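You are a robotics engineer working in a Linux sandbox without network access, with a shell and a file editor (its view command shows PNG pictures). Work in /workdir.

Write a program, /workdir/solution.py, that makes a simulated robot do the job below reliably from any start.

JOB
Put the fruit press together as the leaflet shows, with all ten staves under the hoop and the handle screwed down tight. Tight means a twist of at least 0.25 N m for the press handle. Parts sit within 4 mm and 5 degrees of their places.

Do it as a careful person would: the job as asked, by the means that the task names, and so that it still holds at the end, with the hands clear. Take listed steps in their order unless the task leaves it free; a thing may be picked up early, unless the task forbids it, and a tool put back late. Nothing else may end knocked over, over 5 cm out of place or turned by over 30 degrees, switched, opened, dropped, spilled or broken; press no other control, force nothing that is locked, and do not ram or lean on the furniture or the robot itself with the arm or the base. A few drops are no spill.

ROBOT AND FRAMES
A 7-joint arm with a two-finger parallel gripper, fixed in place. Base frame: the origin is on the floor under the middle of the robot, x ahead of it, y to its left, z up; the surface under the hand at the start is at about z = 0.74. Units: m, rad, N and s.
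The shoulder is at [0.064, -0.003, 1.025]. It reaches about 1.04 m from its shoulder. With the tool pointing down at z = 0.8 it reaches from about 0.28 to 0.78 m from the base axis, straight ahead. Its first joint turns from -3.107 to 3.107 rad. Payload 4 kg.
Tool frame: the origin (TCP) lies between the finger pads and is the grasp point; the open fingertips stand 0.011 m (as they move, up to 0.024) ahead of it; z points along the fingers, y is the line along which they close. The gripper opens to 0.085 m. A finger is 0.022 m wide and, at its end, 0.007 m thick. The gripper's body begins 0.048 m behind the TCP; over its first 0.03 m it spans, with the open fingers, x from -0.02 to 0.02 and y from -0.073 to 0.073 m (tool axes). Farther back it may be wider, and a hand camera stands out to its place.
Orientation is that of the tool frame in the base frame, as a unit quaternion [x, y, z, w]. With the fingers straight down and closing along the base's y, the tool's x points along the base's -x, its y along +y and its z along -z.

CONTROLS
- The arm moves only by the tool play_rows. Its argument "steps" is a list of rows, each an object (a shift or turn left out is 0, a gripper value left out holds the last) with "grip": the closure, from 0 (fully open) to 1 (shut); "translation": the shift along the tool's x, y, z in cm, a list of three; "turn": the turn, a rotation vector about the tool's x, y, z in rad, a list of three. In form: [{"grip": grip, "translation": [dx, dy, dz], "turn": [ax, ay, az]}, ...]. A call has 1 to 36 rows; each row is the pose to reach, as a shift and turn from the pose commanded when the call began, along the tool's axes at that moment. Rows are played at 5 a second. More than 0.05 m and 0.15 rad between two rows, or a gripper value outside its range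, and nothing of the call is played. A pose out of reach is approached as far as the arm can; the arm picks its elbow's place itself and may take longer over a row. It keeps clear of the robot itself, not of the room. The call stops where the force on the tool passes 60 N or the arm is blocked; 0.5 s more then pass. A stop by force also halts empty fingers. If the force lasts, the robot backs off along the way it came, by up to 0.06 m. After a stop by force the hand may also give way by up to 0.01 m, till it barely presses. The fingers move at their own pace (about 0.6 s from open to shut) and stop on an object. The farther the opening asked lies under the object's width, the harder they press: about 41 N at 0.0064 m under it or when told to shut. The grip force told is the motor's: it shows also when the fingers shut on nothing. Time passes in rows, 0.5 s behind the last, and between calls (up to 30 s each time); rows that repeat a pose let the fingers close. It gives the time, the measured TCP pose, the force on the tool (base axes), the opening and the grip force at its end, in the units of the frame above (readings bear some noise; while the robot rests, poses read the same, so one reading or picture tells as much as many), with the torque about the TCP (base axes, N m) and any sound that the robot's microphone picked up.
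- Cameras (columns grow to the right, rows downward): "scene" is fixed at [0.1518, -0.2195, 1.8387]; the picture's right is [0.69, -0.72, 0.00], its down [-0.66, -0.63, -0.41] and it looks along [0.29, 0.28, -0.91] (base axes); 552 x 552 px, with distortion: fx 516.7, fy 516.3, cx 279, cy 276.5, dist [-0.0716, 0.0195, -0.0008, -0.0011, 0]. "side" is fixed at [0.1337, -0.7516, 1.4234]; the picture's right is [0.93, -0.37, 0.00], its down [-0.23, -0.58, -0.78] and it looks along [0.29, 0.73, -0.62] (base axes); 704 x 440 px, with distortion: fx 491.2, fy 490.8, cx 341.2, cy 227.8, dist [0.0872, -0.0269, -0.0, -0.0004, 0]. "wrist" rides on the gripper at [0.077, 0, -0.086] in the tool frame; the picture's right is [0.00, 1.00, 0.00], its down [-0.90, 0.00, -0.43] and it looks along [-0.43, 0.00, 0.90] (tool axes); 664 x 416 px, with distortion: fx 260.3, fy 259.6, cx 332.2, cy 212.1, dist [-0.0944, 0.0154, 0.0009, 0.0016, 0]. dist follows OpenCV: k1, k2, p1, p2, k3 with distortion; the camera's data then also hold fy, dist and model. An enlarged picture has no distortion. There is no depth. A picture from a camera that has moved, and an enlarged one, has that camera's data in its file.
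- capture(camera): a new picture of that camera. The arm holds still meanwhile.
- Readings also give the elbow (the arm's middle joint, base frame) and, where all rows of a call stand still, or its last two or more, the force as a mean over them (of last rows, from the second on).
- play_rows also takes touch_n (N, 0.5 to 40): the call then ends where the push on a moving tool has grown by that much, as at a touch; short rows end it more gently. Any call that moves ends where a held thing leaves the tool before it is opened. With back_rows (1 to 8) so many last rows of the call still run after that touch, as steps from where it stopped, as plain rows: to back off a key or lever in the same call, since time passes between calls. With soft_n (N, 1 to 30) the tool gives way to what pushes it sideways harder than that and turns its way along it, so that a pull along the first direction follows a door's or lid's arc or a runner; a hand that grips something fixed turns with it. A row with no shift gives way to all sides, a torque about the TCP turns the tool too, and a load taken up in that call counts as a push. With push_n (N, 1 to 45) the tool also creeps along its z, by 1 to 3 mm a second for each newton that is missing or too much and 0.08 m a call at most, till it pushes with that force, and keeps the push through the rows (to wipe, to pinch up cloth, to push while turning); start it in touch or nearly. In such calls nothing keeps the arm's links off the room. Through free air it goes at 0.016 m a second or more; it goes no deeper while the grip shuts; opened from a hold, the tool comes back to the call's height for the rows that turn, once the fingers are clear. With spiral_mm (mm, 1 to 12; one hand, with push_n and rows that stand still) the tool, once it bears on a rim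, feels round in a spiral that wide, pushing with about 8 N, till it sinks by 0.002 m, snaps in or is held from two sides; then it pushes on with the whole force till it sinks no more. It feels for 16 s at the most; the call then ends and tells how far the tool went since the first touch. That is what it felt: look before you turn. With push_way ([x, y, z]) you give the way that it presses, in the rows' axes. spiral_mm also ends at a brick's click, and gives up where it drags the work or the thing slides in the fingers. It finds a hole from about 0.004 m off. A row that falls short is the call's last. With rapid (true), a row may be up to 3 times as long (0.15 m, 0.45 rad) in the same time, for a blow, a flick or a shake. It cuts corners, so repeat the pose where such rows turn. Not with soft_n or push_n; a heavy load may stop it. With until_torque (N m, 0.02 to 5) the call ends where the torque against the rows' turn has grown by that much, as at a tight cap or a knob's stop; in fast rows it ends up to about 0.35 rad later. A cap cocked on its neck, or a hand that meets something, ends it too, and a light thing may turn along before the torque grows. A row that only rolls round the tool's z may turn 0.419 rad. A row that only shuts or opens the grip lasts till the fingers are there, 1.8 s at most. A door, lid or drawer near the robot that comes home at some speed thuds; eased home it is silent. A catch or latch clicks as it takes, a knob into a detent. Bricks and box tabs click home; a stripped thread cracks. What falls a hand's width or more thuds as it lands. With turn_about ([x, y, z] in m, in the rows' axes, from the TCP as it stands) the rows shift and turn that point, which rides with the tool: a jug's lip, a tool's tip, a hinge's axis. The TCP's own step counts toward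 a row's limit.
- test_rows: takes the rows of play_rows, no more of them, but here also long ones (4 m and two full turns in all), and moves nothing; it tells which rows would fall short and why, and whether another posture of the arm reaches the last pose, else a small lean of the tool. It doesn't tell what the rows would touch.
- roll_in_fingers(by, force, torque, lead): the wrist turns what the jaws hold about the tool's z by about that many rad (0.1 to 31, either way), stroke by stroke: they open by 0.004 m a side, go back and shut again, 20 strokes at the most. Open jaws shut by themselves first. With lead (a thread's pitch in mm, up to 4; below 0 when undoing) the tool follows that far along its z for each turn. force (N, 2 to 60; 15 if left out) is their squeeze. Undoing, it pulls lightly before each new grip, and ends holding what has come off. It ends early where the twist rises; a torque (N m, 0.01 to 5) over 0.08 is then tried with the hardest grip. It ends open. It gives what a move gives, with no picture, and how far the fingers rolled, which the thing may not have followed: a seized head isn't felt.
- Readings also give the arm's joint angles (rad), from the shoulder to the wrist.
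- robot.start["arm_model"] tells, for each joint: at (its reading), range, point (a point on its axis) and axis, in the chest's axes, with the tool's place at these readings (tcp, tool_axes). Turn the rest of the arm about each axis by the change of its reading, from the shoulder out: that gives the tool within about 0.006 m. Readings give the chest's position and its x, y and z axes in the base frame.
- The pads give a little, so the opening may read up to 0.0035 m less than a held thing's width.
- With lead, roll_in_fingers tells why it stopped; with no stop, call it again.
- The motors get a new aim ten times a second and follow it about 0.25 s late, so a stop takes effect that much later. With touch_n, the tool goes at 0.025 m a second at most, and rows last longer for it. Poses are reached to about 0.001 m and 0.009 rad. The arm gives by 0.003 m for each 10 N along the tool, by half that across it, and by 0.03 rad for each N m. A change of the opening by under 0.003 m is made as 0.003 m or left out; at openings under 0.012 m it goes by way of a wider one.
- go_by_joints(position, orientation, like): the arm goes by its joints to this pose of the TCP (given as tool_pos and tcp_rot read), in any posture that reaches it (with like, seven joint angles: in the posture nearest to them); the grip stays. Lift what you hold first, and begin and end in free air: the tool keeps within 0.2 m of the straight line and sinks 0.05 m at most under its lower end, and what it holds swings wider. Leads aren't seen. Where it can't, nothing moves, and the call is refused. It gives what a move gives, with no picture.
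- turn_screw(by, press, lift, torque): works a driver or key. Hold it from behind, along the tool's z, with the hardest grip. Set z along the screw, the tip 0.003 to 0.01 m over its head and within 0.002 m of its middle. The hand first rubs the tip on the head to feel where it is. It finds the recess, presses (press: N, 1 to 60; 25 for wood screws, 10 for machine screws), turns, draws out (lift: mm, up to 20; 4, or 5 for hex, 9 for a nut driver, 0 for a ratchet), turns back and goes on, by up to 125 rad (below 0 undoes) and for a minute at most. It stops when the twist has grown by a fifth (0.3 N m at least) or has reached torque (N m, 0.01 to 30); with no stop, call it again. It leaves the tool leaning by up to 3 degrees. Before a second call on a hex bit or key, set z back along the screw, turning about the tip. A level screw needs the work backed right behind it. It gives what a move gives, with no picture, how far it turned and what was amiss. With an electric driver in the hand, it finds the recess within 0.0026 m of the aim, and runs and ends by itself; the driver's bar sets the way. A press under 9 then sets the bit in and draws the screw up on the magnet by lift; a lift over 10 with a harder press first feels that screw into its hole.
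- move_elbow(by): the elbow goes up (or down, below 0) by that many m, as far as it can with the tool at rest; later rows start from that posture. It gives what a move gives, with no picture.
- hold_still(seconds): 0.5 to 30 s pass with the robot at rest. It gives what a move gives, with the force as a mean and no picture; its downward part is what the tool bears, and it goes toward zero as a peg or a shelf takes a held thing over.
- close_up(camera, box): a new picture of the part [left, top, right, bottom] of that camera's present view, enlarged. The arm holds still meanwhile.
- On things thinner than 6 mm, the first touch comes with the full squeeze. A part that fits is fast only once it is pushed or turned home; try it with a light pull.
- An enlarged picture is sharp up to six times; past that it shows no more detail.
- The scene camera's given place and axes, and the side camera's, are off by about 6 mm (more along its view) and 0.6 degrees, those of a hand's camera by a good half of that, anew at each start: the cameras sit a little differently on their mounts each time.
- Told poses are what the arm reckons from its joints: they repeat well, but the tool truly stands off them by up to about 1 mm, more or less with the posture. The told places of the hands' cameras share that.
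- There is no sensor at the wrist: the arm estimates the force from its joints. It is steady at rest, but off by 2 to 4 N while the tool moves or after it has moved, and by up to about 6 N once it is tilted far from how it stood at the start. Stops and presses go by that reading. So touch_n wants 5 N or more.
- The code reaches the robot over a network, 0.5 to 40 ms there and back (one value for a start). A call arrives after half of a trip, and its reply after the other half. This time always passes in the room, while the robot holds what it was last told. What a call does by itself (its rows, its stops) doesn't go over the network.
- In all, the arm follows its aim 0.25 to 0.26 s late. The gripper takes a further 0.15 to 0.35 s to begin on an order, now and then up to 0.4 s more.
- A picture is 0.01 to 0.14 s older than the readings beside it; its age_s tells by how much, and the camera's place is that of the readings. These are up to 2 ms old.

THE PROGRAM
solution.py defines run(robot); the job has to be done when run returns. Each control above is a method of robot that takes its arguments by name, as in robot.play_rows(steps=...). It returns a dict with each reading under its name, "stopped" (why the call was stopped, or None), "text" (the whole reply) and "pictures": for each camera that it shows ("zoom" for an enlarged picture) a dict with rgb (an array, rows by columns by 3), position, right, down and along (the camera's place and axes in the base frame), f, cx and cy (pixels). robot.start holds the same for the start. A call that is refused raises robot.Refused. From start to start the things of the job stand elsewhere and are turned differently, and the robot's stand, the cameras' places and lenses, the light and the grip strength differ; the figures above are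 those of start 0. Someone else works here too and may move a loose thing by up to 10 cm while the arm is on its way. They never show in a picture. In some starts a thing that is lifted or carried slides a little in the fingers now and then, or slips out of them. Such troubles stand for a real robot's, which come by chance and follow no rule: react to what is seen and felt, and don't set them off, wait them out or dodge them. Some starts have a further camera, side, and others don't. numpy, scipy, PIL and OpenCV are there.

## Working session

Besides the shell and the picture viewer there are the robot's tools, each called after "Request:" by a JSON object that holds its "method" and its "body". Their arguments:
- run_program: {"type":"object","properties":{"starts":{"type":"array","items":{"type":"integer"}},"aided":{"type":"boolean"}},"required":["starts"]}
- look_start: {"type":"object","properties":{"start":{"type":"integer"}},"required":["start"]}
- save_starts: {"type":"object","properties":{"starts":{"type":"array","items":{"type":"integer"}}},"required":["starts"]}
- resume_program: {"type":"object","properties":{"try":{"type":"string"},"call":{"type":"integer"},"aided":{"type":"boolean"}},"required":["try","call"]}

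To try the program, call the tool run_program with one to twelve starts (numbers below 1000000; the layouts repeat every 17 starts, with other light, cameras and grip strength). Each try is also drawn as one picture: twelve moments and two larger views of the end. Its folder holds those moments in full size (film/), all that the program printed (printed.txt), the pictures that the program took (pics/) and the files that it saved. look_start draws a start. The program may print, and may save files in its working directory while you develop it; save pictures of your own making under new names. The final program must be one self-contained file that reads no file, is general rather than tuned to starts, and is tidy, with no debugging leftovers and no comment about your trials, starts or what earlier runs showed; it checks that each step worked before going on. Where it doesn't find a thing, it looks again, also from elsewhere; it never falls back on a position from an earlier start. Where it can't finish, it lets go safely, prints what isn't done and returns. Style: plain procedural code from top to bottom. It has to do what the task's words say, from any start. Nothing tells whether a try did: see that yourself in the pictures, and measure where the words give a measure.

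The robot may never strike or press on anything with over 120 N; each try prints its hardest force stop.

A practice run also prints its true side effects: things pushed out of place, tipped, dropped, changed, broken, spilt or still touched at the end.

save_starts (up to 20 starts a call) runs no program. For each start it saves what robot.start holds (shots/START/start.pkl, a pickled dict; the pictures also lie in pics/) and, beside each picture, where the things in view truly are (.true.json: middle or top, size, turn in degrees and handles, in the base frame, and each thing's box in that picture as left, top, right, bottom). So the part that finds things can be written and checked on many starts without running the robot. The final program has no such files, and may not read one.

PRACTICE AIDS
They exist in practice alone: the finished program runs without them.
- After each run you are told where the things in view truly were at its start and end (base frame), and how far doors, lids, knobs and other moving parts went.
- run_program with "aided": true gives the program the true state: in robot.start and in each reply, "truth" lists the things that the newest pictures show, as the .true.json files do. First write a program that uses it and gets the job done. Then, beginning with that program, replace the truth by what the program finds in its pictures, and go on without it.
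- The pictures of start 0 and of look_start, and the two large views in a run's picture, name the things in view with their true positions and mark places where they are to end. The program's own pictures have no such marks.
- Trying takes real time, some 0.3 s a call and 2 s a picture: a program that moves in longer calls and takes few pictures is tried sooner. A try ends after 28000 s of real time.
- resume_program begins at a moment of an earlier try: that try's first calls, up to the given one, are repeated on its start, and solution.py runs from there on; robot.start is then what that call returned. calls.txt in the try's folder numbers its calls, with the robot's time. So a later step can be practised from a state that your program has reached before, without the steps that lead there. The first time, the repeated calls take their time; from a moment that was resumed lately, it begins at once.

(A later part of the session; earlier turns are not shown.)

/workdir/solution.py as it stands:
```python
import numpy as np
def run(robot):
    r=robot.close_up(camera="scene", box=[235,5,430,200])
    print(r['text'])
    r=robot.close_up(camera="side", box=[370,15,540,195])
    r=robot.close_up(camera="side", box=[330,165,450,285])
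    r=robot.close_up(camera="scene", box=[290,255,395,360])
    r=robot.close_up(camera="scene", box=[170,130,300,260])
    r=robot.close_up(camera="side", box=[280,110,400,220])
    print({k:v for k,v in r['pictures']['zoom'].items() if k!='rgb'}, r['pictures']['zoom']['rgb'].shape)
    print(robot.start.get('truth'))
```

View /tmp/m0.png

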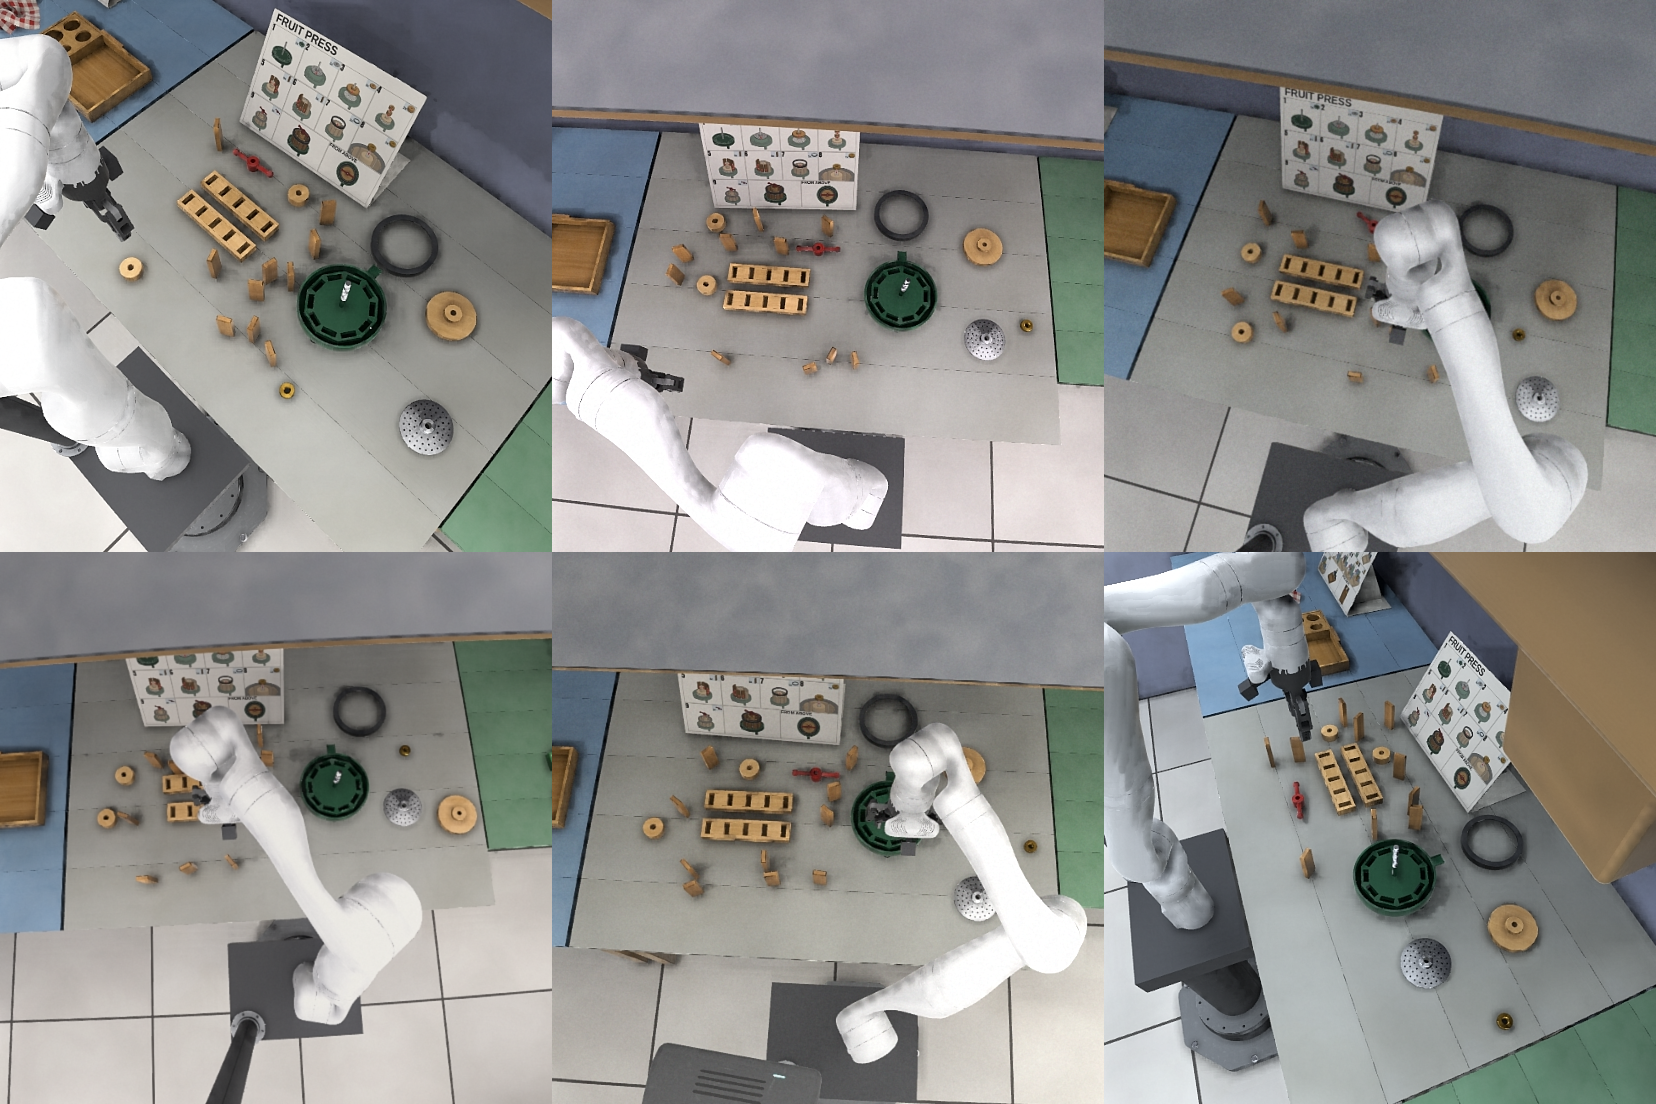

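View /workdir/runs/002_start0/pics/001_zoom.png

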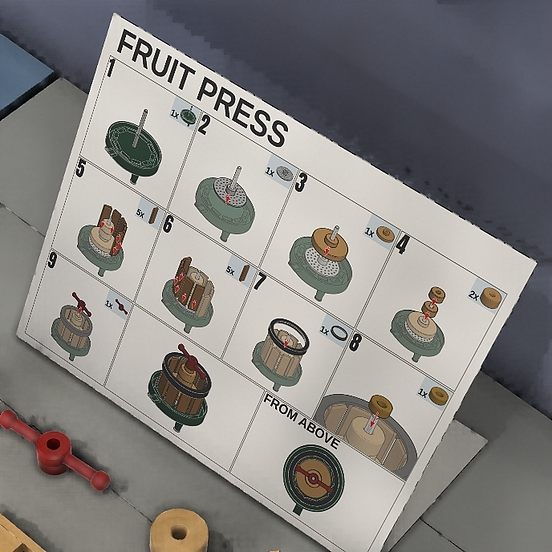

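View /workdir/runs/002_start0/pics/003_zoom.png

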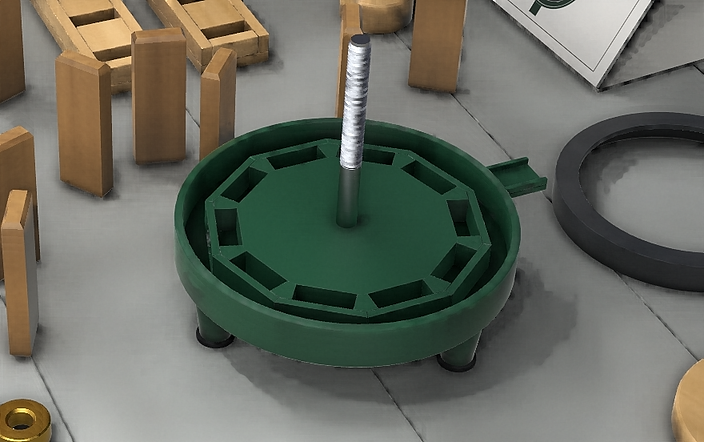

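View /workdir/runs/002_start0/pics/004_zoom.png

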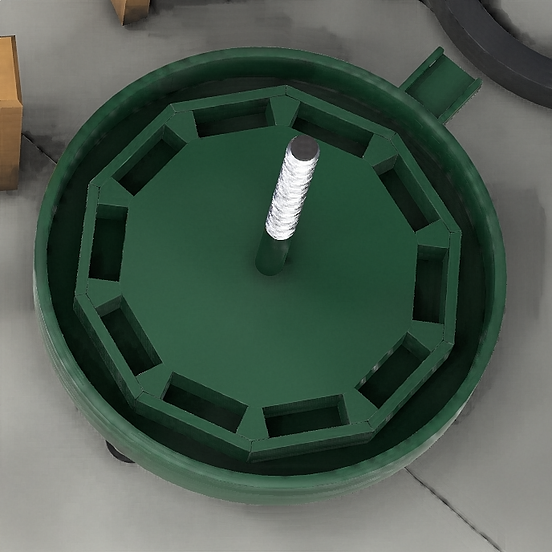

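View /workdir/runs/002_start0/film.png

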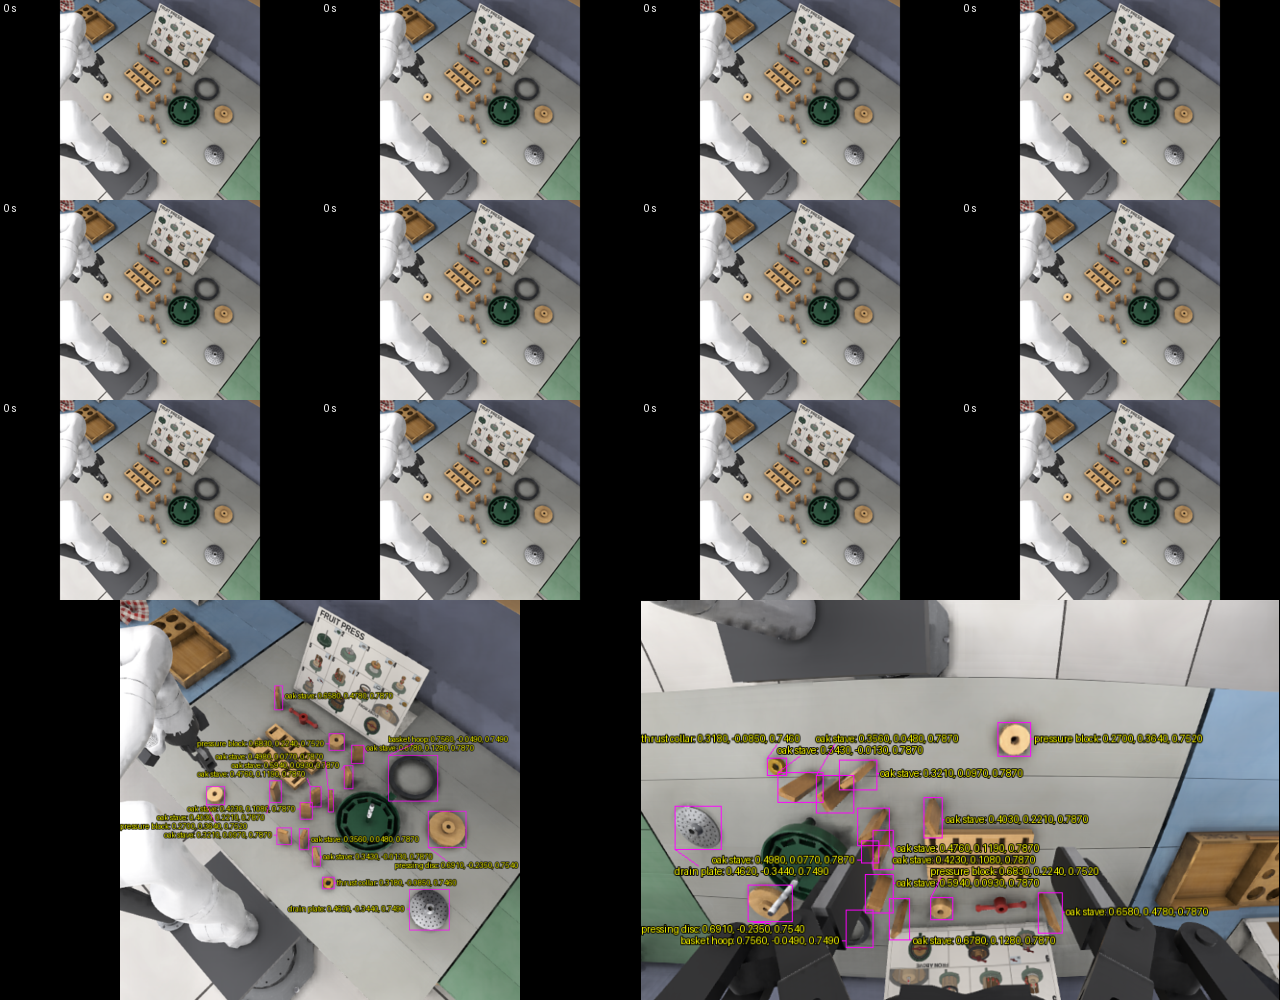

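View /tmp/m6.png

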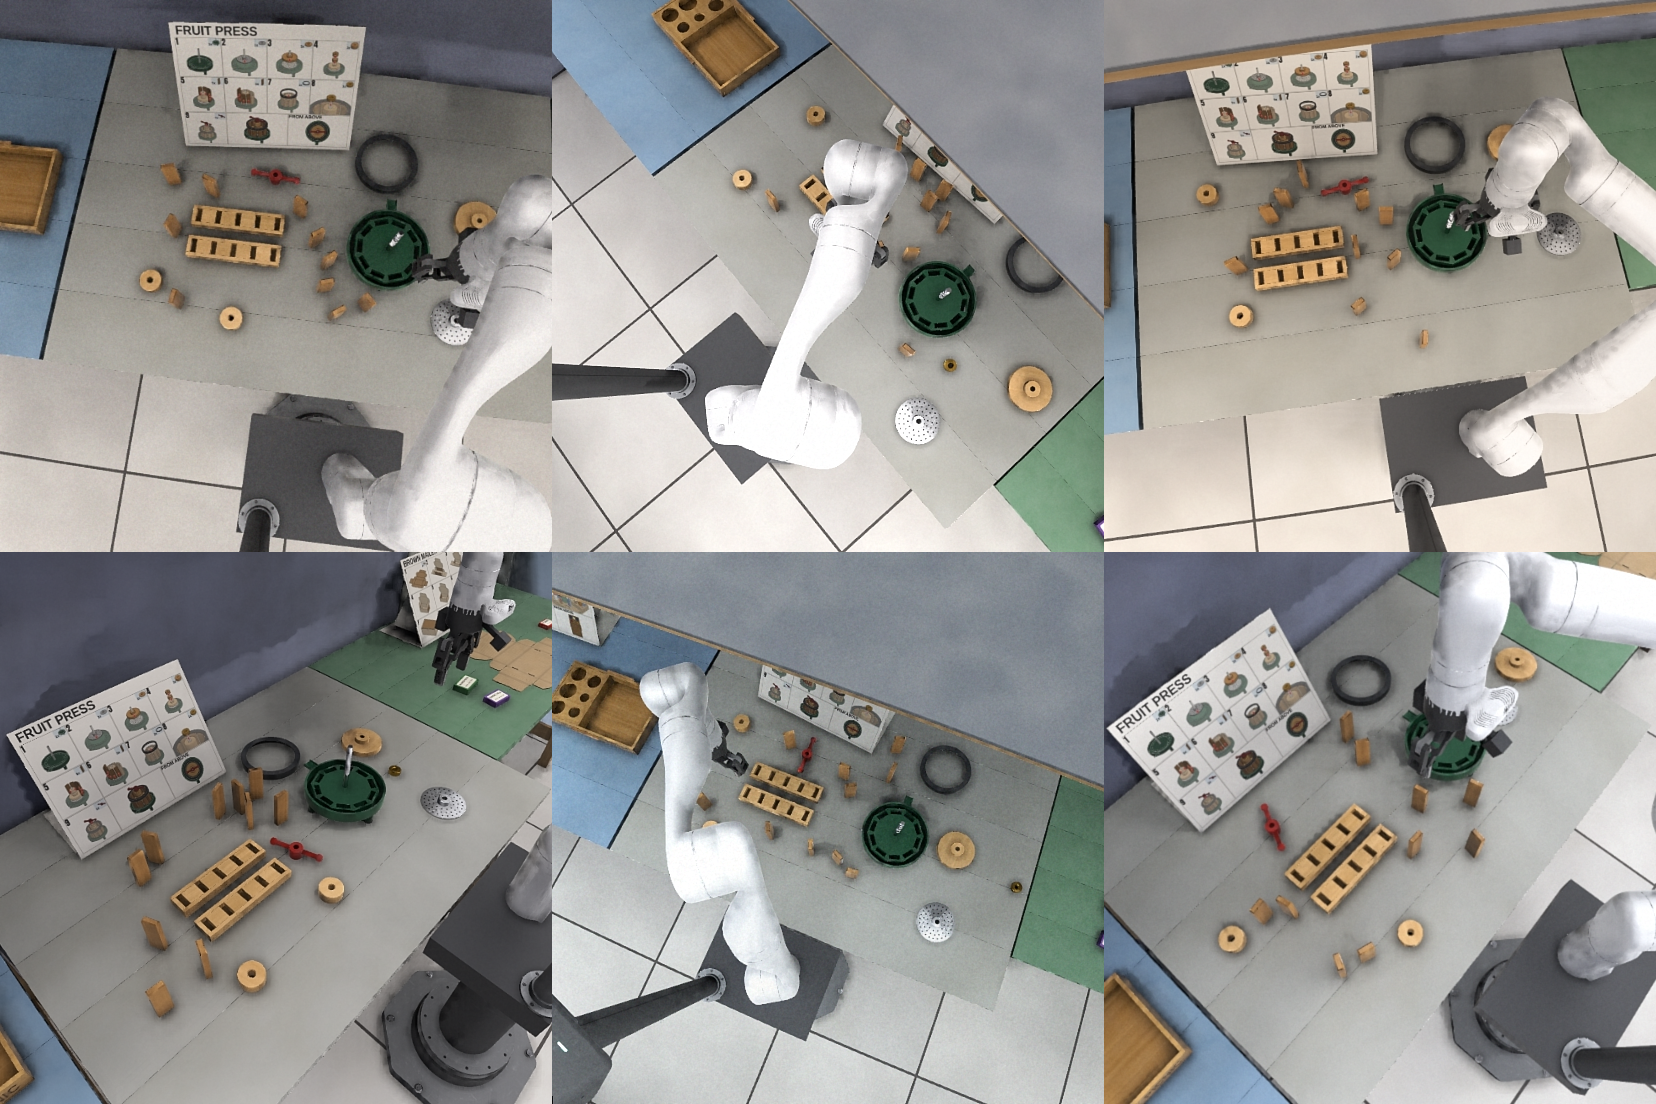

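View /tmp/m12.png

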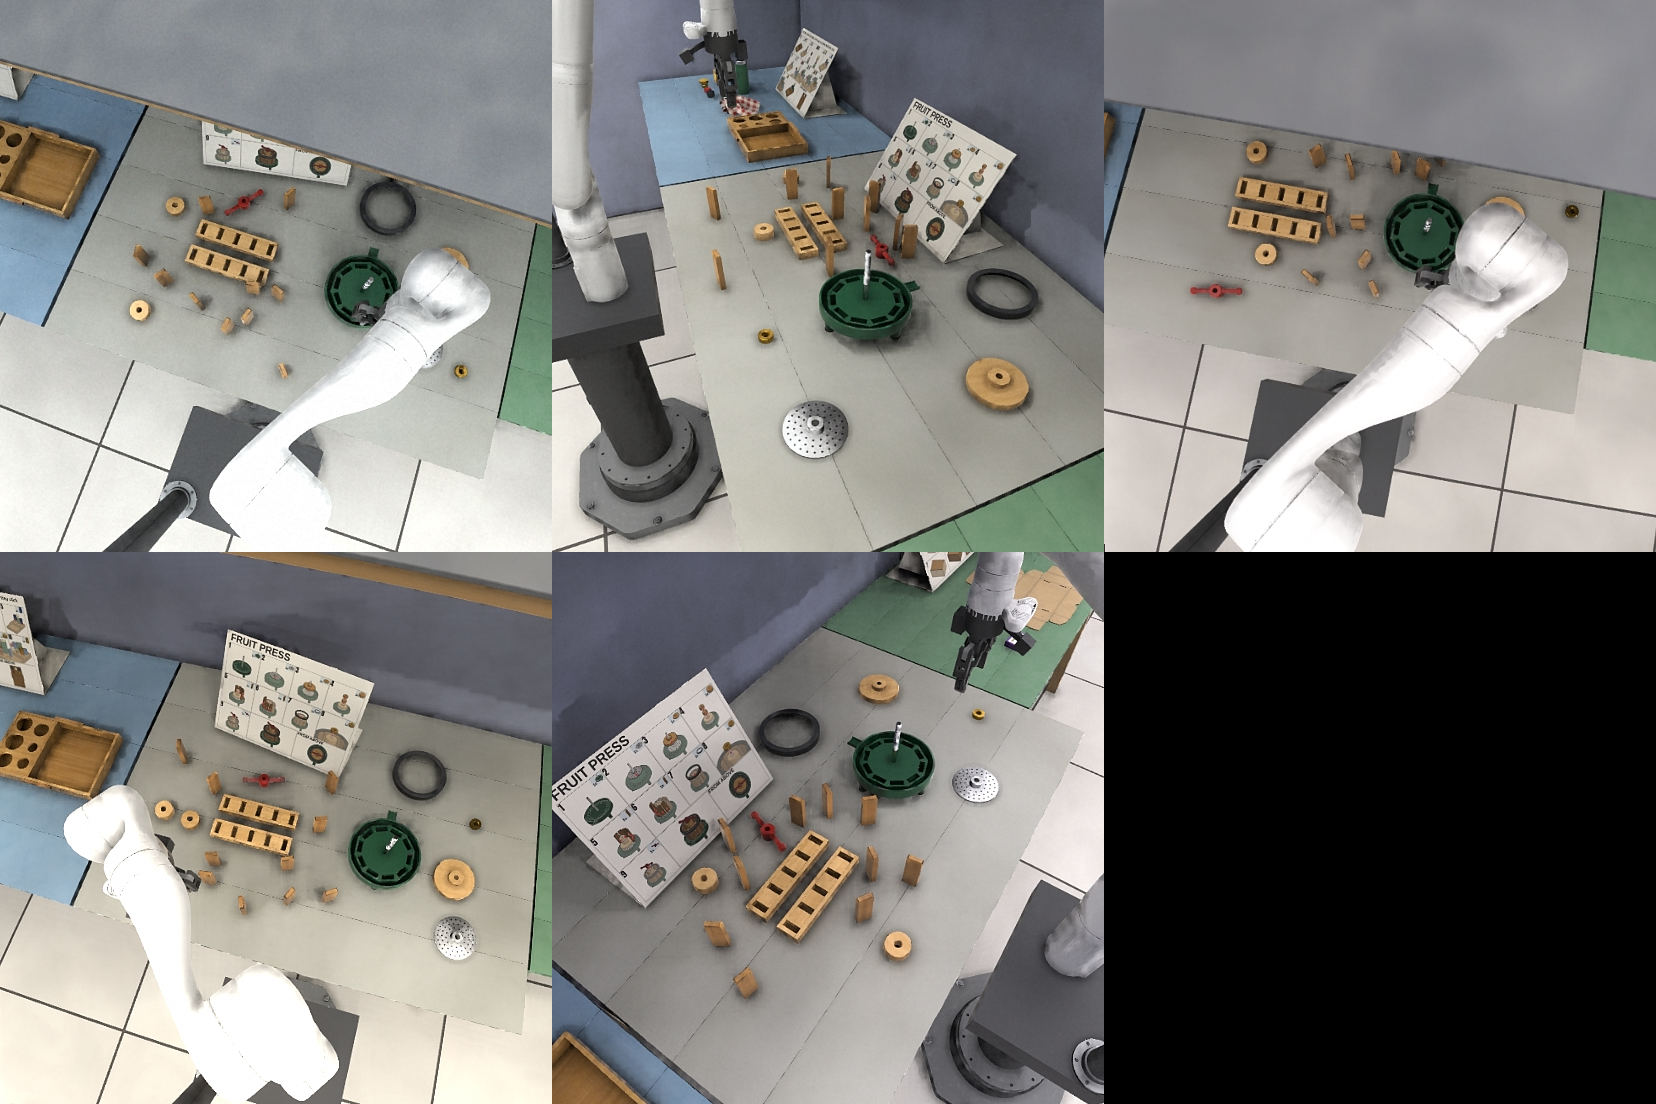

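```bash
cd /workdir; python3 - <<'E'
import json,glob,pickle,numpy as np
np.set_printoptions(precision=3,suppress=True,linewidth=200)
names={}
for i in range(17):
    d=pickle.load(open(f'shots/{i}/start.pkl','rb'))
    th={}
    for f in glob.glob(f'shots/{i}/pics/*.true.json'):
        for t in json.load(open(f))['things']:
            th[(t['name'],tuple(t.get('centre',t.get('top',[]))))]=t
            names.setdefault(t['name'],t)
    print(i,d['tool_pos'],d['tcp_rot'],d['chest position'],len(th),{k:(v['position'].round(2).tolist(),v['f']) for k,v in d['pictures'].items() if k!='wrist'}, d['pictures']['wrist']['f'])
    for k,t in sorted(th.items()):
        if t['name'] not in('oak stave',): print('     ',t['name'],t.get('centre'),t['yaw'],round(np.hypot(*t['centre'][:2]),3),end=';')
    print()
for n,t in names.items(): print(t)
E
```

```text
0 [0.2611, 0.2709, 1.1108] [0.0, 1.0, 0.0, 0.0] [-0.0002, -0.0001, 1.0249] 16 {'scene': ([0.15, -0.22, 1.84], 516.7), 'side': ([0.13, -0.75, 1.42], 491.2)} 260.3
      basket hoop [0.756, -0.049, 0.749] 9.0 0.758;      drain plate [0.462, -0.344, 0.749] 169.0 0.576;      pressing disc [0.691, -0.235, 0.754] -68.0 0.73;      pressure block [0.27, 0.364, 0.752] 20.0 0.453;      pressure block [0.683, 0.224, 0.752] 164.0 0.719;      thrust collar [0.318, -0.085, 0.746] -91.0 0.329;
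1 [0.2287, 0.3989, 1.0632] [0.0, 1.0, 0.0, 0.0] [-0.0, -0.0, 1.0249] 16 {'scene': ([0.18, 0.05, 1.9], 434.8), 'side': ([0.08, -0.76, 1.43], 442.1)} 260.3
      basket hoop [0.779, -0.102, 0.749] -100.0 0.786;      drain plate [0.43, -0.338, 0.749] -107.0 0.547;      pressing disc [0.697, -0.338, 0.754] -151.0 0.775;      pressure block [0.522, 0.429, 0.752] 67.0 0.676;      pressure block [0.714, 0.435, 0.752] 70.0 0.836;      thrust collar [0.475, -0.453, 0.746] -116.0 0.656;
2 [0.4738, -0.0341, 1.0681] [0.002, 1.0, -0.001, 0.002] [-0.0, -0.0, 1.025] 16 {'scene': ([0.23, -0.04, 1.87], 443.3), 'side': ([-0.07, 0.65, 1.89], 595.9)} 260.3
      basket hoop [0.835, -0.206, 0.749] -157.0 0.86;      drain plate [0.405, -0.403, 0.749] 103.0 0.571;      pressing disc [0.672, -0.421, 0.754] 21.0 0.793;      pressure block [0.405, 0.367, 0.752] -54.0 0.547;      pressure block [0.624, 0.415, 0.752] -18.0 0.749;      thrust collar [0.556, -0.335, 0.746] 86.0 0.649;
3 [0.4606, 0.1491, 1.0815] [0.001, 1.0, 0.0, 0.001] [0.0, 0.0002, 1.0248] 16 {'scene': ([0.22, 0.06, 1.92], 429.3), 'side': ([0.02, -0.53, 1.64], 401.9)} 260.3
      basket hoop [0.817, -0.203, 0.749] -80.0 0.842;      drain plate [0.515, -0.299, 0.749] 166.0 0.596;      pressing disc [0.482, -0.451, 0.754] 87.0 0.66;      pressure block [0.529, 0.547, 0.752] 36.0 0.761;      pressure block [0.654, 0.498, 0.752] -8.0 0.822;      thrust collar [0.686, -0.326, 0.746] -88.0 0.76;
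4 [0.457, -0.0531, 1.0824] [0.0, 1.0, 0.001, 0.001] [-0.0, -0.0, 1.0247] 16 {'scene': ([0.07, 0.05, 2.19], 597.2), 'side': ([0.21, 0.72, 1.61], 445.0)} 260.3
      basket hoop [0.867, -0.046, 0.749] 75.0 0.868;      drain plate [0.388, -0.274, 0.749] 7.0 0.475;      pressing disc [0.739, -0.249, 0.754] -119.0 0.78;      pressure block [0.53, 0.547, 0.752] -83.0 0.762;      pressure block [0.704, 0.316, 0.752] -50.0 0.772;      thrust collar [0.527, -0.414, 0.746] 177.0 0.67;
5 [0.4029, 0.1419, 1.0992] [0.0, 1.0, 0.001, 0.001] [-0.0001, -0.0, 1.0248] 16 {'scene': ([0.3, -0.58, 1.73], 456.1), 'side': ([0.11, 0.74, 2.01], 595.9)} 260.3
      basket hoop [0.802, -0.073, 0.749] -3.0 0.805;      drain plate [0.518, -0.3, 0.749] 19.0 0.599;      pressing disc [0.735, -0.3, 0.754] 135.0 0.794;      pressure block [0.528, 0.448, 0.752] 15.0 0.692;      pressure block [0.643, 0.305, 0.752] 108.0 0.712;      thrust collar [0.619, -0.474, 0.746] 149.0 0.78;
6 [0.4482, -0.1044, 1.0561] [0.0, 1.0, -0.001, 0.0] [-0.0001, 0.0001, 1.0248] 16 {'scene': ([0.24, 0.16, 1.83], 462.7), 'side': ([-0.14, 0.71, 1.85], 595.9)} 260.3
      basket hoop [0.812, -0.04, 0.749] -88.0 0.813;      drain plate [0.431, -0.232, 0.749] -163.0 0.489;      pressing disc [0.682, -0.276, 0.754] 5.0 0.736;      pressure block [0.373, 0.291, 0.752] -113.0 0.473;      pressure block [0.438, 0.494, 0.752] 144.0 0.66;      thrust collar [0.511, -0.338, 0.746] 155.0 0.613;
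7 [0.4506, 0.0901, 1.0808] [0.0, 1.0, 0.0, 0.0] [0.0001, 0.0001, 1.0248] 16 {'scene': ([0.26, -0.08, 1.94], 467.3), 'side': ([0.18, -0.82, 1.99], 594.4)} 260.3
      basket hoop [0.85, -0.203, 0.749] -171.0 0.874;      drain plate [0.34, -0.294, 0.749] 176.0 0.449;      pressing disc [0.607, -0.422, 0.754] 128.0 0.739;      pressure block [0.404, 0.489, 0.752] 78.0 0.634;      pressure block [0.684, 0.509, 0.752] -138.0 0.853;      thrust collar [0.494, -0.246, 0.746] 87.0 0.552;
8 [0.4575, -0.0445, 1.0293] [0.0, 1.0, 0.0, -0.001] [0.0, -0.0001, 1.0247] 16 {'scene': ([0.17, 0.19, 1.9], 484.7), 'side': ([0.04, 0.83, 1.49], 493.2)} 260.3
      basket hoop [0.776, -0.021, 0.749] 153.0 0.776;      drain plate [0.493, -0.289, 0.749] -84.0 0.571;      pressing disc [0.75, -0.214, 0.754] -90.0 0.78;      pressure block [0.4, 0.514, 0.752] -49.0 0.651;      pressure block [0.725, 0.575, 0.752] 18.0 0.925;      thrust collar [0.726, -0.344, 0.746] -118.0 0.803;
9 [0.4324, -0.1577, 1.0529] [0.0, 1.0, 0.0, 0.0] [0.0, -0.0, 1.0246] 16 {'scene': ([0.05, 0.76, 1.58], 483.8), 'side': ([-0.32, 1.2, 2.07], 595.9)} 260.3
      basket hoop [0.766, 0.057, 0.749] 174.0 0.768;      drain plate [0.346, -0.128, 0.749] -3.0 0.369;      pressing disc [0.635, -0.169, 0.754] -87.0 0.657;      pressure block [0.35, 0.518, 0.752] 14.0 0.625;      pressure block [0.371, 0.273, 0.752] 73.0 0.461;      thrust collar [0.499, -0.137, 0.746] -77.0 0.517;
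10 [0.4535, 0.2996, 1.0408] [0.0, 1.0, 0.001, 0.0] [-0.0002, 0.0001, 1.0248] 16 {'scene': ([0.18, -0.08, 1.93], 412.9), 'side': ([-0.08, -0.73, 2.01], 580.9)} 260.3
      basket hoop [0.792, -0.228, 0.749] -88.0 0.824;      drain plate [0.34, -0.35, 0.749] 157.0 0.488;      pressing disc [0.559, -0.336, 0.754] 176.0 0.652;      pressure block [0.341, 0.356, 0.752] 88.0 0.493;      pressure block [0.694, 0.424, 0.752] 101.0 0.813;      thrust collar [0.523, -0.539, 0.746] -128.0 0.751;
11 [0.4599, 0.0122, 1.1062] [-0.001, 1.0, 0.0, 0.002] [-0.0003, -0.0, 1.0248] 16 {'scene': ([0.25, 0.41, 1.76], 495.9), 'side': ([0.34, -0.6, 1.76], 348.1)} 260.3
      basket hoop [0.875, -0.239, 0.749] 33.0 0.907;      drain plate [0.557, -0.402, 0.749] -142.0 0.687;      pressing disc [0.598, -0.554, 0.754] 0.0 0.815;      pressure block [0.353, 0.193, 0.752] -22.0 0.402;      pressure block [0.62, 0.441, 0.752] 109.0 0.761;      thrust collar [0.73, -0.388, 0.746] -19.0 0.827;
12 [0.4398, -0.1347, 1.0806] [0.0, 1.0, 0.0, 0.0] [0.0, 0.0001, 1.0248] 16 {'scene': ([0.25, 0.02, 1.91], 452.0), 'side': ([0.11, 0.63, 1.64], 419.3)} 260.3
      basket hoop [0.84, -0.109, 0.749] -138.0 0.847;      drain plate [0.493, -0.297, 0.749] 58.0 0.576;      pressing disc [0.725, -0.311, 0.754] -176.0 0.789;      pressure block [0.346, 0.436, 0.752] 39.0 0.557;      pressure block [0.652, 0.458, 0.752] 93.0 0.797;      thrust collar [0.463, -0.41, 0.746] 79.0 0.618;
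13 [0.4216, 0.1841, 1.0824] [0.0, 1.0, 0.0, 0.0] [-0.0001, 0.0001, 1.0246] 16 {'scene': ([0.24, -0.95, 1.44], 471.3), 'side': ([-0.03, -1.56, 1.79], 595.9)} 260.3
      basket hoop [0.896, -0.343, 0.749] 146.0 0.959;      drain plate [0.384, -0.515, 0.749] -53.0 0.642;      pressing disc [0.728, -0.552, 0.754] -5.0 0.914;      pressure block [0.457, 0.087, 0.752] -162.0 0.465;      pressure block [0.617, 0.356, 0.752] 124.0 0.712;      thrust collar [0.362, -0.279, 0.746] 14.0 0.457;
14 [0.4097, -0.1558, 1.1292] [0.0, 1.0, 0.0, 0.0] [-0.0, -0.0001, 1.0248] 16 {'scene': ([0.3, -0.05, 1.88], 474.9), 'side': ([-0.03, 0.89, 1.68], 595.9)} 260.3
      basket hoop [0.931, -0.115, 0.749] -75.0 0.938;      drain plate [0.49, -0.353, 0.749] 113.0 0.604;      pressing disc [0.655, -0.284, 0.754] -1.0 0.714;      pressure block [0.461, 0.265, 0.752] -78.0 0.532;      pressure block [0.71, 0.346, 0.752] 80.0 0.79;      thrust collar [0.709, -0.454, 0.746] 153.0 0.842;
15 [0.3085, 0.341, 1.0491] [0.0, 1.0, 0.0, 0.0] [-0.0, 0.0, 1.0248] 16 {'scene': ([0.17, 0.08, 1.87], 422.9), 'side': ([0.15, -0.52, 1.63], 388.8)} 260.3
      basket hoop [0.856, -0.164, 0.749] 12.0 0.872;      drain plate [0.413, -0.332, 0.749] 80.0 0.53;      pressing disc [0.566, -0.305, 0.754] -87.0 0.643;      pressure block [0.538, 0.44, 0.752] 104.0 0.695;      pressure block [0.547, 0.523, 0.752] 66.0 0.757;      thrust collar [0.745, -0.346, 0.746] 149.0 0.821;
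16 [0.4679, -0.2758, 1.0448] [0.0, 1.0, 0.0, -0.001] [0.0001, -0.0001, 1.0249] 16 {'scene': ([0.24, 0.54, 1.67], 496.3), 'side': ([0.02, 0.97, 2.24], 595.9)} 260.3
      basket hoop [0.867, -0.182, 0.749] -176.0 0.886;      drain plate [0.391, -0.293, 0.749] 93.0 0.489;      pressing disc [0.762, -0.459, 0.754] -126.0 0.89;      pressure block [0.345, 0.173, 0.752] -19.0 0.386;      pressure block [0.75, 0.271, 0.752] 113.0 0.797;      thrust collar [0.486, -0.522, 0.746] 123.0 0.713;
{'name': 'oak stave', 'centre': [0.476, 0.119, 0.787], 'size': [0.012, 0.032, 0.095], 'yaw': -102.0, 'tilt': 0, 'foot_top_z': [0.74, 0.835], 'box': [241, 238, 262, 280]}
{'name': 'drain plate', 'centre': [0.462, -0.344, 0.749], 'size': [0.112, 0.112, 0.018], 'yaw': 169.0, 'tilt': 0, 'foot_top_z': [0.74, 0.758], 'box': [35, 214, 83, 259]}
{'name': 'pressing disc', 'centre': [0.691, -0.235, 0.754], 'size': [0.112, 0.112, 0.028], 'yaw': -68.0, 'tilt': 0, 'foot_top_z': [0.74, 0.768], 'box': [111, 296, 157, 334]}
{'name': 'pressure block', 'centre': [0.27, 0.364, 0.752], 'size': [0.052, 0.052, 0.024], 'yaw': 20.0, 'tilt': 0, 'foot_top_z': [0.74, 0.764], 'box': [371, 127, 405, 162]}
{'name': 'basket hoop', 'centre': [0.756, -0.049, 0.749], 'size': [0.158, 0.158, 0.019], 'yaw': 9.0, 'tilt': 0, 'foot_top_z': [0.74, 0.759], 'box': [213, 322, 241, 361]}
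{'name': 'thrust collar', 'centre': [0.318, -0.085, 0.746], 'size': [0.032, 0.032, 0.012], 'yaw': -91.0, 'tilt': 0, 'foot_top_z': [0.74, 0.752], 'box': [131, 164, 151, 182]}
```

```bash
mkdir -p /workdir/dev; cd /workdir; python3 - <<'E'
import json,glob,pickle,numpy as np
np.set_printoptions(precision=3,suppress=True,linewidth=200)
T={}
for i in range(17):
    th={}
    for f in glob.glob(f'shots/{i}/pics/*.true.json'):
        for t in json.load(open(f))['things']:
            th[(t['name'],tuple(t['centre']))]=t
    T[i]=list(th.values())
    s=np.array([t['centre'][:2] for t in th.values() if t['name']=='oak stave'])
    d=np.linalg.norm(s[:,None]-s[None],axis=2)+np.eye(10)*9
    r=np.hypot(*s.T)
    print(i,'r',r.min().round(3),r.max().round(3),'x',s[:,0].min(),s[:,0].max(),'y',s[:,1].min(),s[:,1].max(),'nn',np.sort(d.min(1)), set(t['tilt'] for t in th.values()), set(tuple(t['size']) for t in th.values()).__len__())
pickle.dump(T,open('dev/truth.pkl','wb'))
E
cat > dev/explib.py <<'E'
import numpy as np, time, pickle
from scipy.spatial.transform import Rotation as Rot
np.set_printoptions(precision=4,suppress=True,linewidth=200)
S={}
def init(robot):
    S['r']=robot; S['last']=robot.start
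    S['p']=np.array(robot.start['tool_pos']); S['R']=Rot.from_quat(robot.start['tcp_rot']).as_matrix()
def down(yaw=0.0,tilt=0.0,az=0.0):
    R=Rot.from_euler('z',yaw).as_matrix()@np.diag([-1.,1,-1])
    ax=np.array([np.sin(az),-np.cos(az),0])
    return Rot.from_rotvec(ax*tilt).as_matrix()@R
def move(p,R=None,grip=None,v=0.04,w=0.13,hold=0,**kw):
    p=np.array(p,float); R=S['R'] if R is None else R
    while True:
        p0,R0=S['p'],S['R']
        d=R0.T@(p-p0); rv=Rot.from_matrix(R0.T@R).as_rotvec()
        n=max(1,int(np.ceil(max(np.linalg.norm(d)/v,np.linalg.norm(rv)/w))))
        m=min(n,36-hold)
        rows=[dict(translation=(d*100*(i+1)/n).tolist(),turn=(rv*(i+1)/n).tolist()) for i in range(m)]
        rows+= [dict(rows[-1]) for _ in range(hold)]
        if grip is not None:
            for r in rows: r['grip']=grip
        t=time.time()
        r=S['r'].play_rows(steps=rows,**kw); S['last']=r
        S['p']=p0+R0@d*m/n; S['R']=R0@Rot.from_rotvec(rv*m/n).as_matrix()
        Rm=Rot.from_quat(r['tcp_rot']).as_matrix()
        print('move',S['p'],'err mm',(np.array(r['tool_pos'])-S['p'])*1000,'rot',Rot.from_matrix(Rm@S['R'].T).as_rotvec(),'F',r['ft_force'],'w',r['width'],r['grasp_force'],r['stopped'],'t',r['t'],'real %.1f'%(time.time()-t),list(r.get('pictures',{})))
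        if r['stopped']:
            print(r['text'])
            S['p']=np.array(r['tool_pos']); S['R']=Rm
            return r
        if m==n: return r
CAM=np.array([0.077,0,-0.086]); ALONG=np.array([-0.4311,0,0.9023])
def look(target,dist,R):
    return move(np.array(target)-R@(CAM+ALONG*dist),R)
def zoom(pt,half):
    R=Rot.from_quat(S['last']['tcp_rot']).as_matrix(); c=np.array(S['last']['tool_pos'])+R@CAM
    q=R.T@(np.array(pt)-c); z=q@ALONG
    u=332+260*q[1]/z; v=212+260*(q@np.array([-0.9023,0,-0.4311]))/z
    h=260*half/z
    t=time.time()
    r=S['r'].close_up(camera='wrist',box=[int(max(0,u-h*1.6)),int(max(0,v-h)),int(min(663,u+h*1.6)),int(min(415,v+h))])
    print('zoom',r['text'][-120:].replace('\n',' | '),'real %.1f'%(time.time()-t))
    return r
E
cat > dev/e1.py <<'E'
def run(robot):
    init(robot)
    r=move([0.45,0.25,1.08],down(0))
    print(r['text']); print(r.keys())
    R=down(0,0.6,0)
    move([0.66,0.27,1.0],R)
    r=robot.capture(camera='wrist')
    print(r['text'])
    for b in ([200,20,460,182],[200,100,340,187],[330,100,470,187],[200,170,340,257],[330,170,470,257]):
        robot.close_up(camera='wrist',box=b)
    move([0.5,0.0,1.08],down(0))
    R=down(0,-0.3,0)
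    look([0.51,-0.07,0.79],0.3,R); zoom([0.51,-0.07,0.79],0.11)
    R=down(0,0.3,0)
    look([0.756,-0.049,0.75],0.33,R); zoom([0.756,-0.049,0.75],0.09)
    look([0.691,-0.235,0.754],0.3,R); zoom([0.691,-0.235,0.754],0.06)
    look([0.462,-0.344,0.749],0.25,R); zoom([0.462,-0.344,0.749],0.06)
    R=down(0,0.0,0)
    look([0.318,-0.085,0.746],0.3,R); zoom([0.318,-0.085,0.746],0.04)
    move([0.5,0.1,1.08],down(0))
    look([0.67,0.33,0.75],0.3,R); zoom([0.67,0.33,0.75],0.06)
    zoom([0.683,0.224,0.75],0.04)
    zoom([0.658,0.478,0.787],0.06)
E
cat dev/explib.py dev/e1.py > solution.py
```

```text
0 r 0.335 0.813 x 0.321 0.678 y -0.013 0.478 nn [0.047 0.047 0.054 0.06  0.06  0.062 0.091 0.091 0.115 0.351] {0} 6
1 r 0.336 0.778 x 0.313 0.714 y 0.01 0.508 nn [0.059 0.059 0.063 0.064 0.064 0.103 0.103 0.107 0.139 0.228] {0} 6
2 r 0.36 0.836 x 0.356 0.734 y -0.131 0.408 nn [0.058 0.058 0.065 0.13  0.13  0.135 0.145 0.146 0.146 0.176] {0} 6
3 r 0.424 0.791 x 0.344 0.738 y 0.051 0.474 nn [0.057 0.057 0.071 0.071 0.073 0.073 0.116 0.116 0.116 0.18 ] {0} 6
4 r 0.427 0.829 x 0.37 0.732 y 0.049 0.476 nn [0.047 0.047 0.05  0.05  0.067 0.067 0.104 0.115 0.151 0.151] {0} 6
5 r 0.343 0.827 x 0.338 0.712 y 0.005 0.482 nn [0.051 0.051 0.08  0.08  0.081 0.081 0.104 0.108 0.127 0.193] {0} 6
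6 r 0.414 0.851 x 0.397 0.7 y -0.012 0.484 nn [0.059 0.059 0.062 0.068 0.073 0.085 0.103 0.103 0.134 0.175] {0} 6
7 r 0.452 0.821 x 0.423 0.785 y -0.143 0.373 nn [0.049 0.049 0.07  0.078 0.078 0.082 0.082 0.108 0.218 0.244] {0} 6
8 r 0.295 0.795 x 0.279 0.726 y 0.096 0.505 nn [0.052 0.052 0.071 0.071 0.077 0.094 0.094 0.139 0.149 0.166] {0} 6
9 r 0.62 0.856 x 0.416 0.705 y 0.184 0.666 nn [0.047 0.047 0.053 0.058 0.058 0.061 0.074 0.1   0.1   0.11 ] {0} 6
10 r 0.381 0.795 x 0.373 0.793 y -0.076 0.404 nn [0.059 0.059 0.061 0.061 0.081 0.095 0.095 0.129 0.196 0.217] {0} 6
11 r 0.37 0.784 x 0.368 0.779 y -0.135 0.362 nn [0.053 0.053 0.056 0.056 0.081 0.081 0.112 0.112 0.121 0.123] {0} 6
12 r 0.317 0.777 x 0.316 0.761 y 0.027 0.478 nn [0.055 0.055 0.066 0.066 0.088 0.088 0.102 0.164 0.222 0.226] {0} 6
13 r 0.321 0.788 x 0.31 0.782 y -0.135 0.287 nn [0.047 0.047 0.092 0.092 0.096 0.134 0.134 0.202 0.238 0.254] {0} 6
14 r 0.422 0.783 x 0.421 0.776 y -0.106 0.187 nn [0.06  0.06  0.064 0.064 0.068 0.072 0.072 0.084 0.084 0.131] {0} 6
15 r 0.406 0.896 x 0.341 0.741 y 0.014 0.528 nn [0.052 0.052 0.09  0.09  0.103 0.119 0.133 0.133 0.147 0.147] {0} 6
16 r 0.396 0.784 x 0.395 0.765 y -0.05 0.397 nn [0.07  0.07  0.083 0.083 0.094 0.1   0.101 0.101 0.113 0.113] {0} 6
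```

Request:
{"method": "run_program", "body": {"starts": [0]}}

```text
start 0: the program ran to its end; ended at 24 s after 24 calls; force stops 0; side effects: none; picture: runs/003_start0/film.png
truly, at the start (base frame, m): oak stave middle [0.476, 0.119, 0.787], turned -102.0 degrees; oak stave middle [0.594, 0.093, 0.787], turned 155.0 degrees; oak stave middle [0.658, 0.478, 0.787], turned -50.0 degrees; oak stave middle [0.498, 0.077, 0.787], turned 139.0 degrees; oak stave middle [0.321, 0.097, 0.787], turned -152.0 degrees; oak stave middle [0.343, -0.013, 0.787], turned -26.0 degrees; oak stave middle [0.423, 0.108, 0.787], turned -145.0 degrees; oak stave middle [0.678, 0.128, 0.787], turned 52.0 degrees; oak stave middle [0.356, 0.048, 0.787], turned 109.0 degrees; oak stave middle [0.403, 0.221, 0.787], turned 113.0 degrees; drain plate middle [0.462, -0.344, 0.749], turned 169.0 degrees; pressing disc middle [0.691, -0.235, 0.754], turned -68.0 degrees; pressure block middle [0.27, 0.364, 0.752], turned 20.0 degrees; pressure block middle [0.683, 0.224, 0.752], turned 164.0 degrees; basket hoop middle [0.756, -0.049, 0.749], turned 9.0 degrees; thrust collar middle [0.318, -0.085, 0.746], turned -91.0 degrees
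truly, at the end (base frame, m): oak stave middle [0.476, 0.119, 0.787], turned -102.0 degrees; oak stave middle [0.594, 0.093, 0.787], turned 155.0 degrees; oak stave middle [0.658, 0.478, 0.787], turned -50.0 degrees; oak stave middle [0.498, 0.077, 0.787], turned 139.0 degrees; oak stave middle [0.321, 0.097, 0.787], turned -152.0 degrees; oak stave middle [0.343, -0.013, 0.787], turned -26.0 degrees; oak stave middle [0.423, 0.108, 0.787], turned -145.0 degrees; oak stave middle [0.678, 0.128, 0.787], turned 52.0 degrees; oak stave middle [0.356, 0.048, 0.787], turned 109.0 degrees; oak stave middle [0.403, 0.221, 0.787], turned 113.0 degrees; drain plate middle [0.462, -0.344, 0.749], turned 169.0 degrees; pressing disc middle [0.691, -0.235, 0.754], turned -68.0 degrees; pressure block middle [0.27, 0.364, 0.752], turned 20.0 degrees; pressure block middle [0.683, 0.224, 0.752], turned 164.0 degrees; basket hoop middle [0.756, -0.049, 0.749], turned 9.0 degrees; thrust collar middle [0.318, -0.085, 0.746], turned -91.0 degrees
 err mm [-0.3  0.7  0.3] rot [ 0.    -0.002  0.   ] F [-0.1, 0.8, -0.9] w 0.0851 0.1 None t 2.3 real 3.1 []
t: 2.3
tool_pos: [0.4497, 0.2507, 1.0803]
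tcp_rot: [0.0, 1.0, 0.0, 0.001]
ft_force: [-0.1, 0.8, -0.9]
ft_torque: [-0.28, -0.16, 0.02]
width: 0.0851
grasp_force: 0.1
joint angles: [0.637, 0.363, 0.103, 1.299, -0.035, 1.482, 2.604]
elbow: [0.1839, 0.085, 1.4179]
joints allow a turn about the tool's z of: [6.283, -0.524]
chest position: [-0.0002, -0.0001, 1.0249]
chest axes: [[1.0, 0.0, 0.0], [0.0, 1.0, 0.0], [0.0, 0.0, 1.0]]
dict_keys(['stopped', 'text', 't', 'tool_pos', 'tcp_rot', 'ft_force', 'ft_torque', 'width', 'grasp_force', 'joint angles', 'elbow', "joints allow a turn about the tool's z of", 'chest position', 'chest axes', 'pictures'])
move [0.66 0.27 1.  ] err mm [-0.4  0.7  1.1] rot [-0.0045  0.0033 -0.0056] F [-2.2, 2.1, -1.0] w 0.0851 0.1 None t 4.0 real 2.7 []
taken
move [0.5  0.   1.08] err mm [ 0.3  0.7 -0.3] rot [0.    0.002 0.002] F [-0.1, 0.4, -2.1] w 0.0851 0.0 None t 7.3 real 4.7 []
move [ 0.5146 -0.07    0.9819] err mm [0.1131 0.     0.4943] rot [-0.0017 -0.0009  0.0023] F [-0.5, 1.5, 0.4] w 0.0851 0.0 None t 9.4 real 3.6 []
zoom 2.07 times; it has an f, cx and cy of its own real 0.6
move [ 0.6311 -0.049   0.933 ] err mm [-0.2728 -1.1    -0.3146] rot [0.0014 0.0029 0.0043] F [-0.5, -0.9, -0.4] w 0.0851 0.0 None t 11.6 real 3.7 []
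zoom 2.84 times; it has an f, cx and cy of its own real 0.6
move [ 0.5864 -0.235   0.915 ] err mm [-0.2276 -0.6     0.4235] rot [0.0053 0.0009 0.0049] F [-1.9, 0.8, 0.2] w 0.0851 0.1 None t 13.2 real 2.8 []
zoom 3.95 times; it has an f, cx and cy of its own real 0.7
move [ 0.3914 -0.344   0.8732] err mm [0.4477 0.2    0.0535] rot [ 0.0026  0.0009 -0.0037] F [0.0, 0.3, -0.6] w 0.0851 0.1 None t 15.6 real 3.9 []
zoom 3.24 times; it has an f, cx and cy of its own real 0.6
move [ 0.2657 -0.085   0.9307] err mm [-0.17  0.2  -0.59] rot [-0.004 -0.002 -0.004] F [1.3, 0.1, -2.1] w 0.0851 0.0 None t 17.9 real 3.7 []
zoom 5.95 times; it has an f, cx and cy of its own real 0.6
move [0.5  0.1  1.08] err mm [ 0.1 -0.7  0.5] rot [-0.    -0.002 -0.004] F [-0.4, 1.4, -0.3] w 0.0851 0.1 None t 21.0 real 4.2 []
move [0.6177 0.33   0.9347] err mm [ 0.73 -0.7   1.61] rot [-0.    -0.004 -0.004] F [-1.3, 0.9, -2.2] w 0.0851 0.1 None t 23.8 real 4.9 []
zoom 3.94 times; it has an f, cx and cy of its own real 0.6
zoom 5.82 times; it has an f, cx and cy of its own real 0.6
zoom 3.15 times; it has an f, cx and cy of its own real 0.5
```

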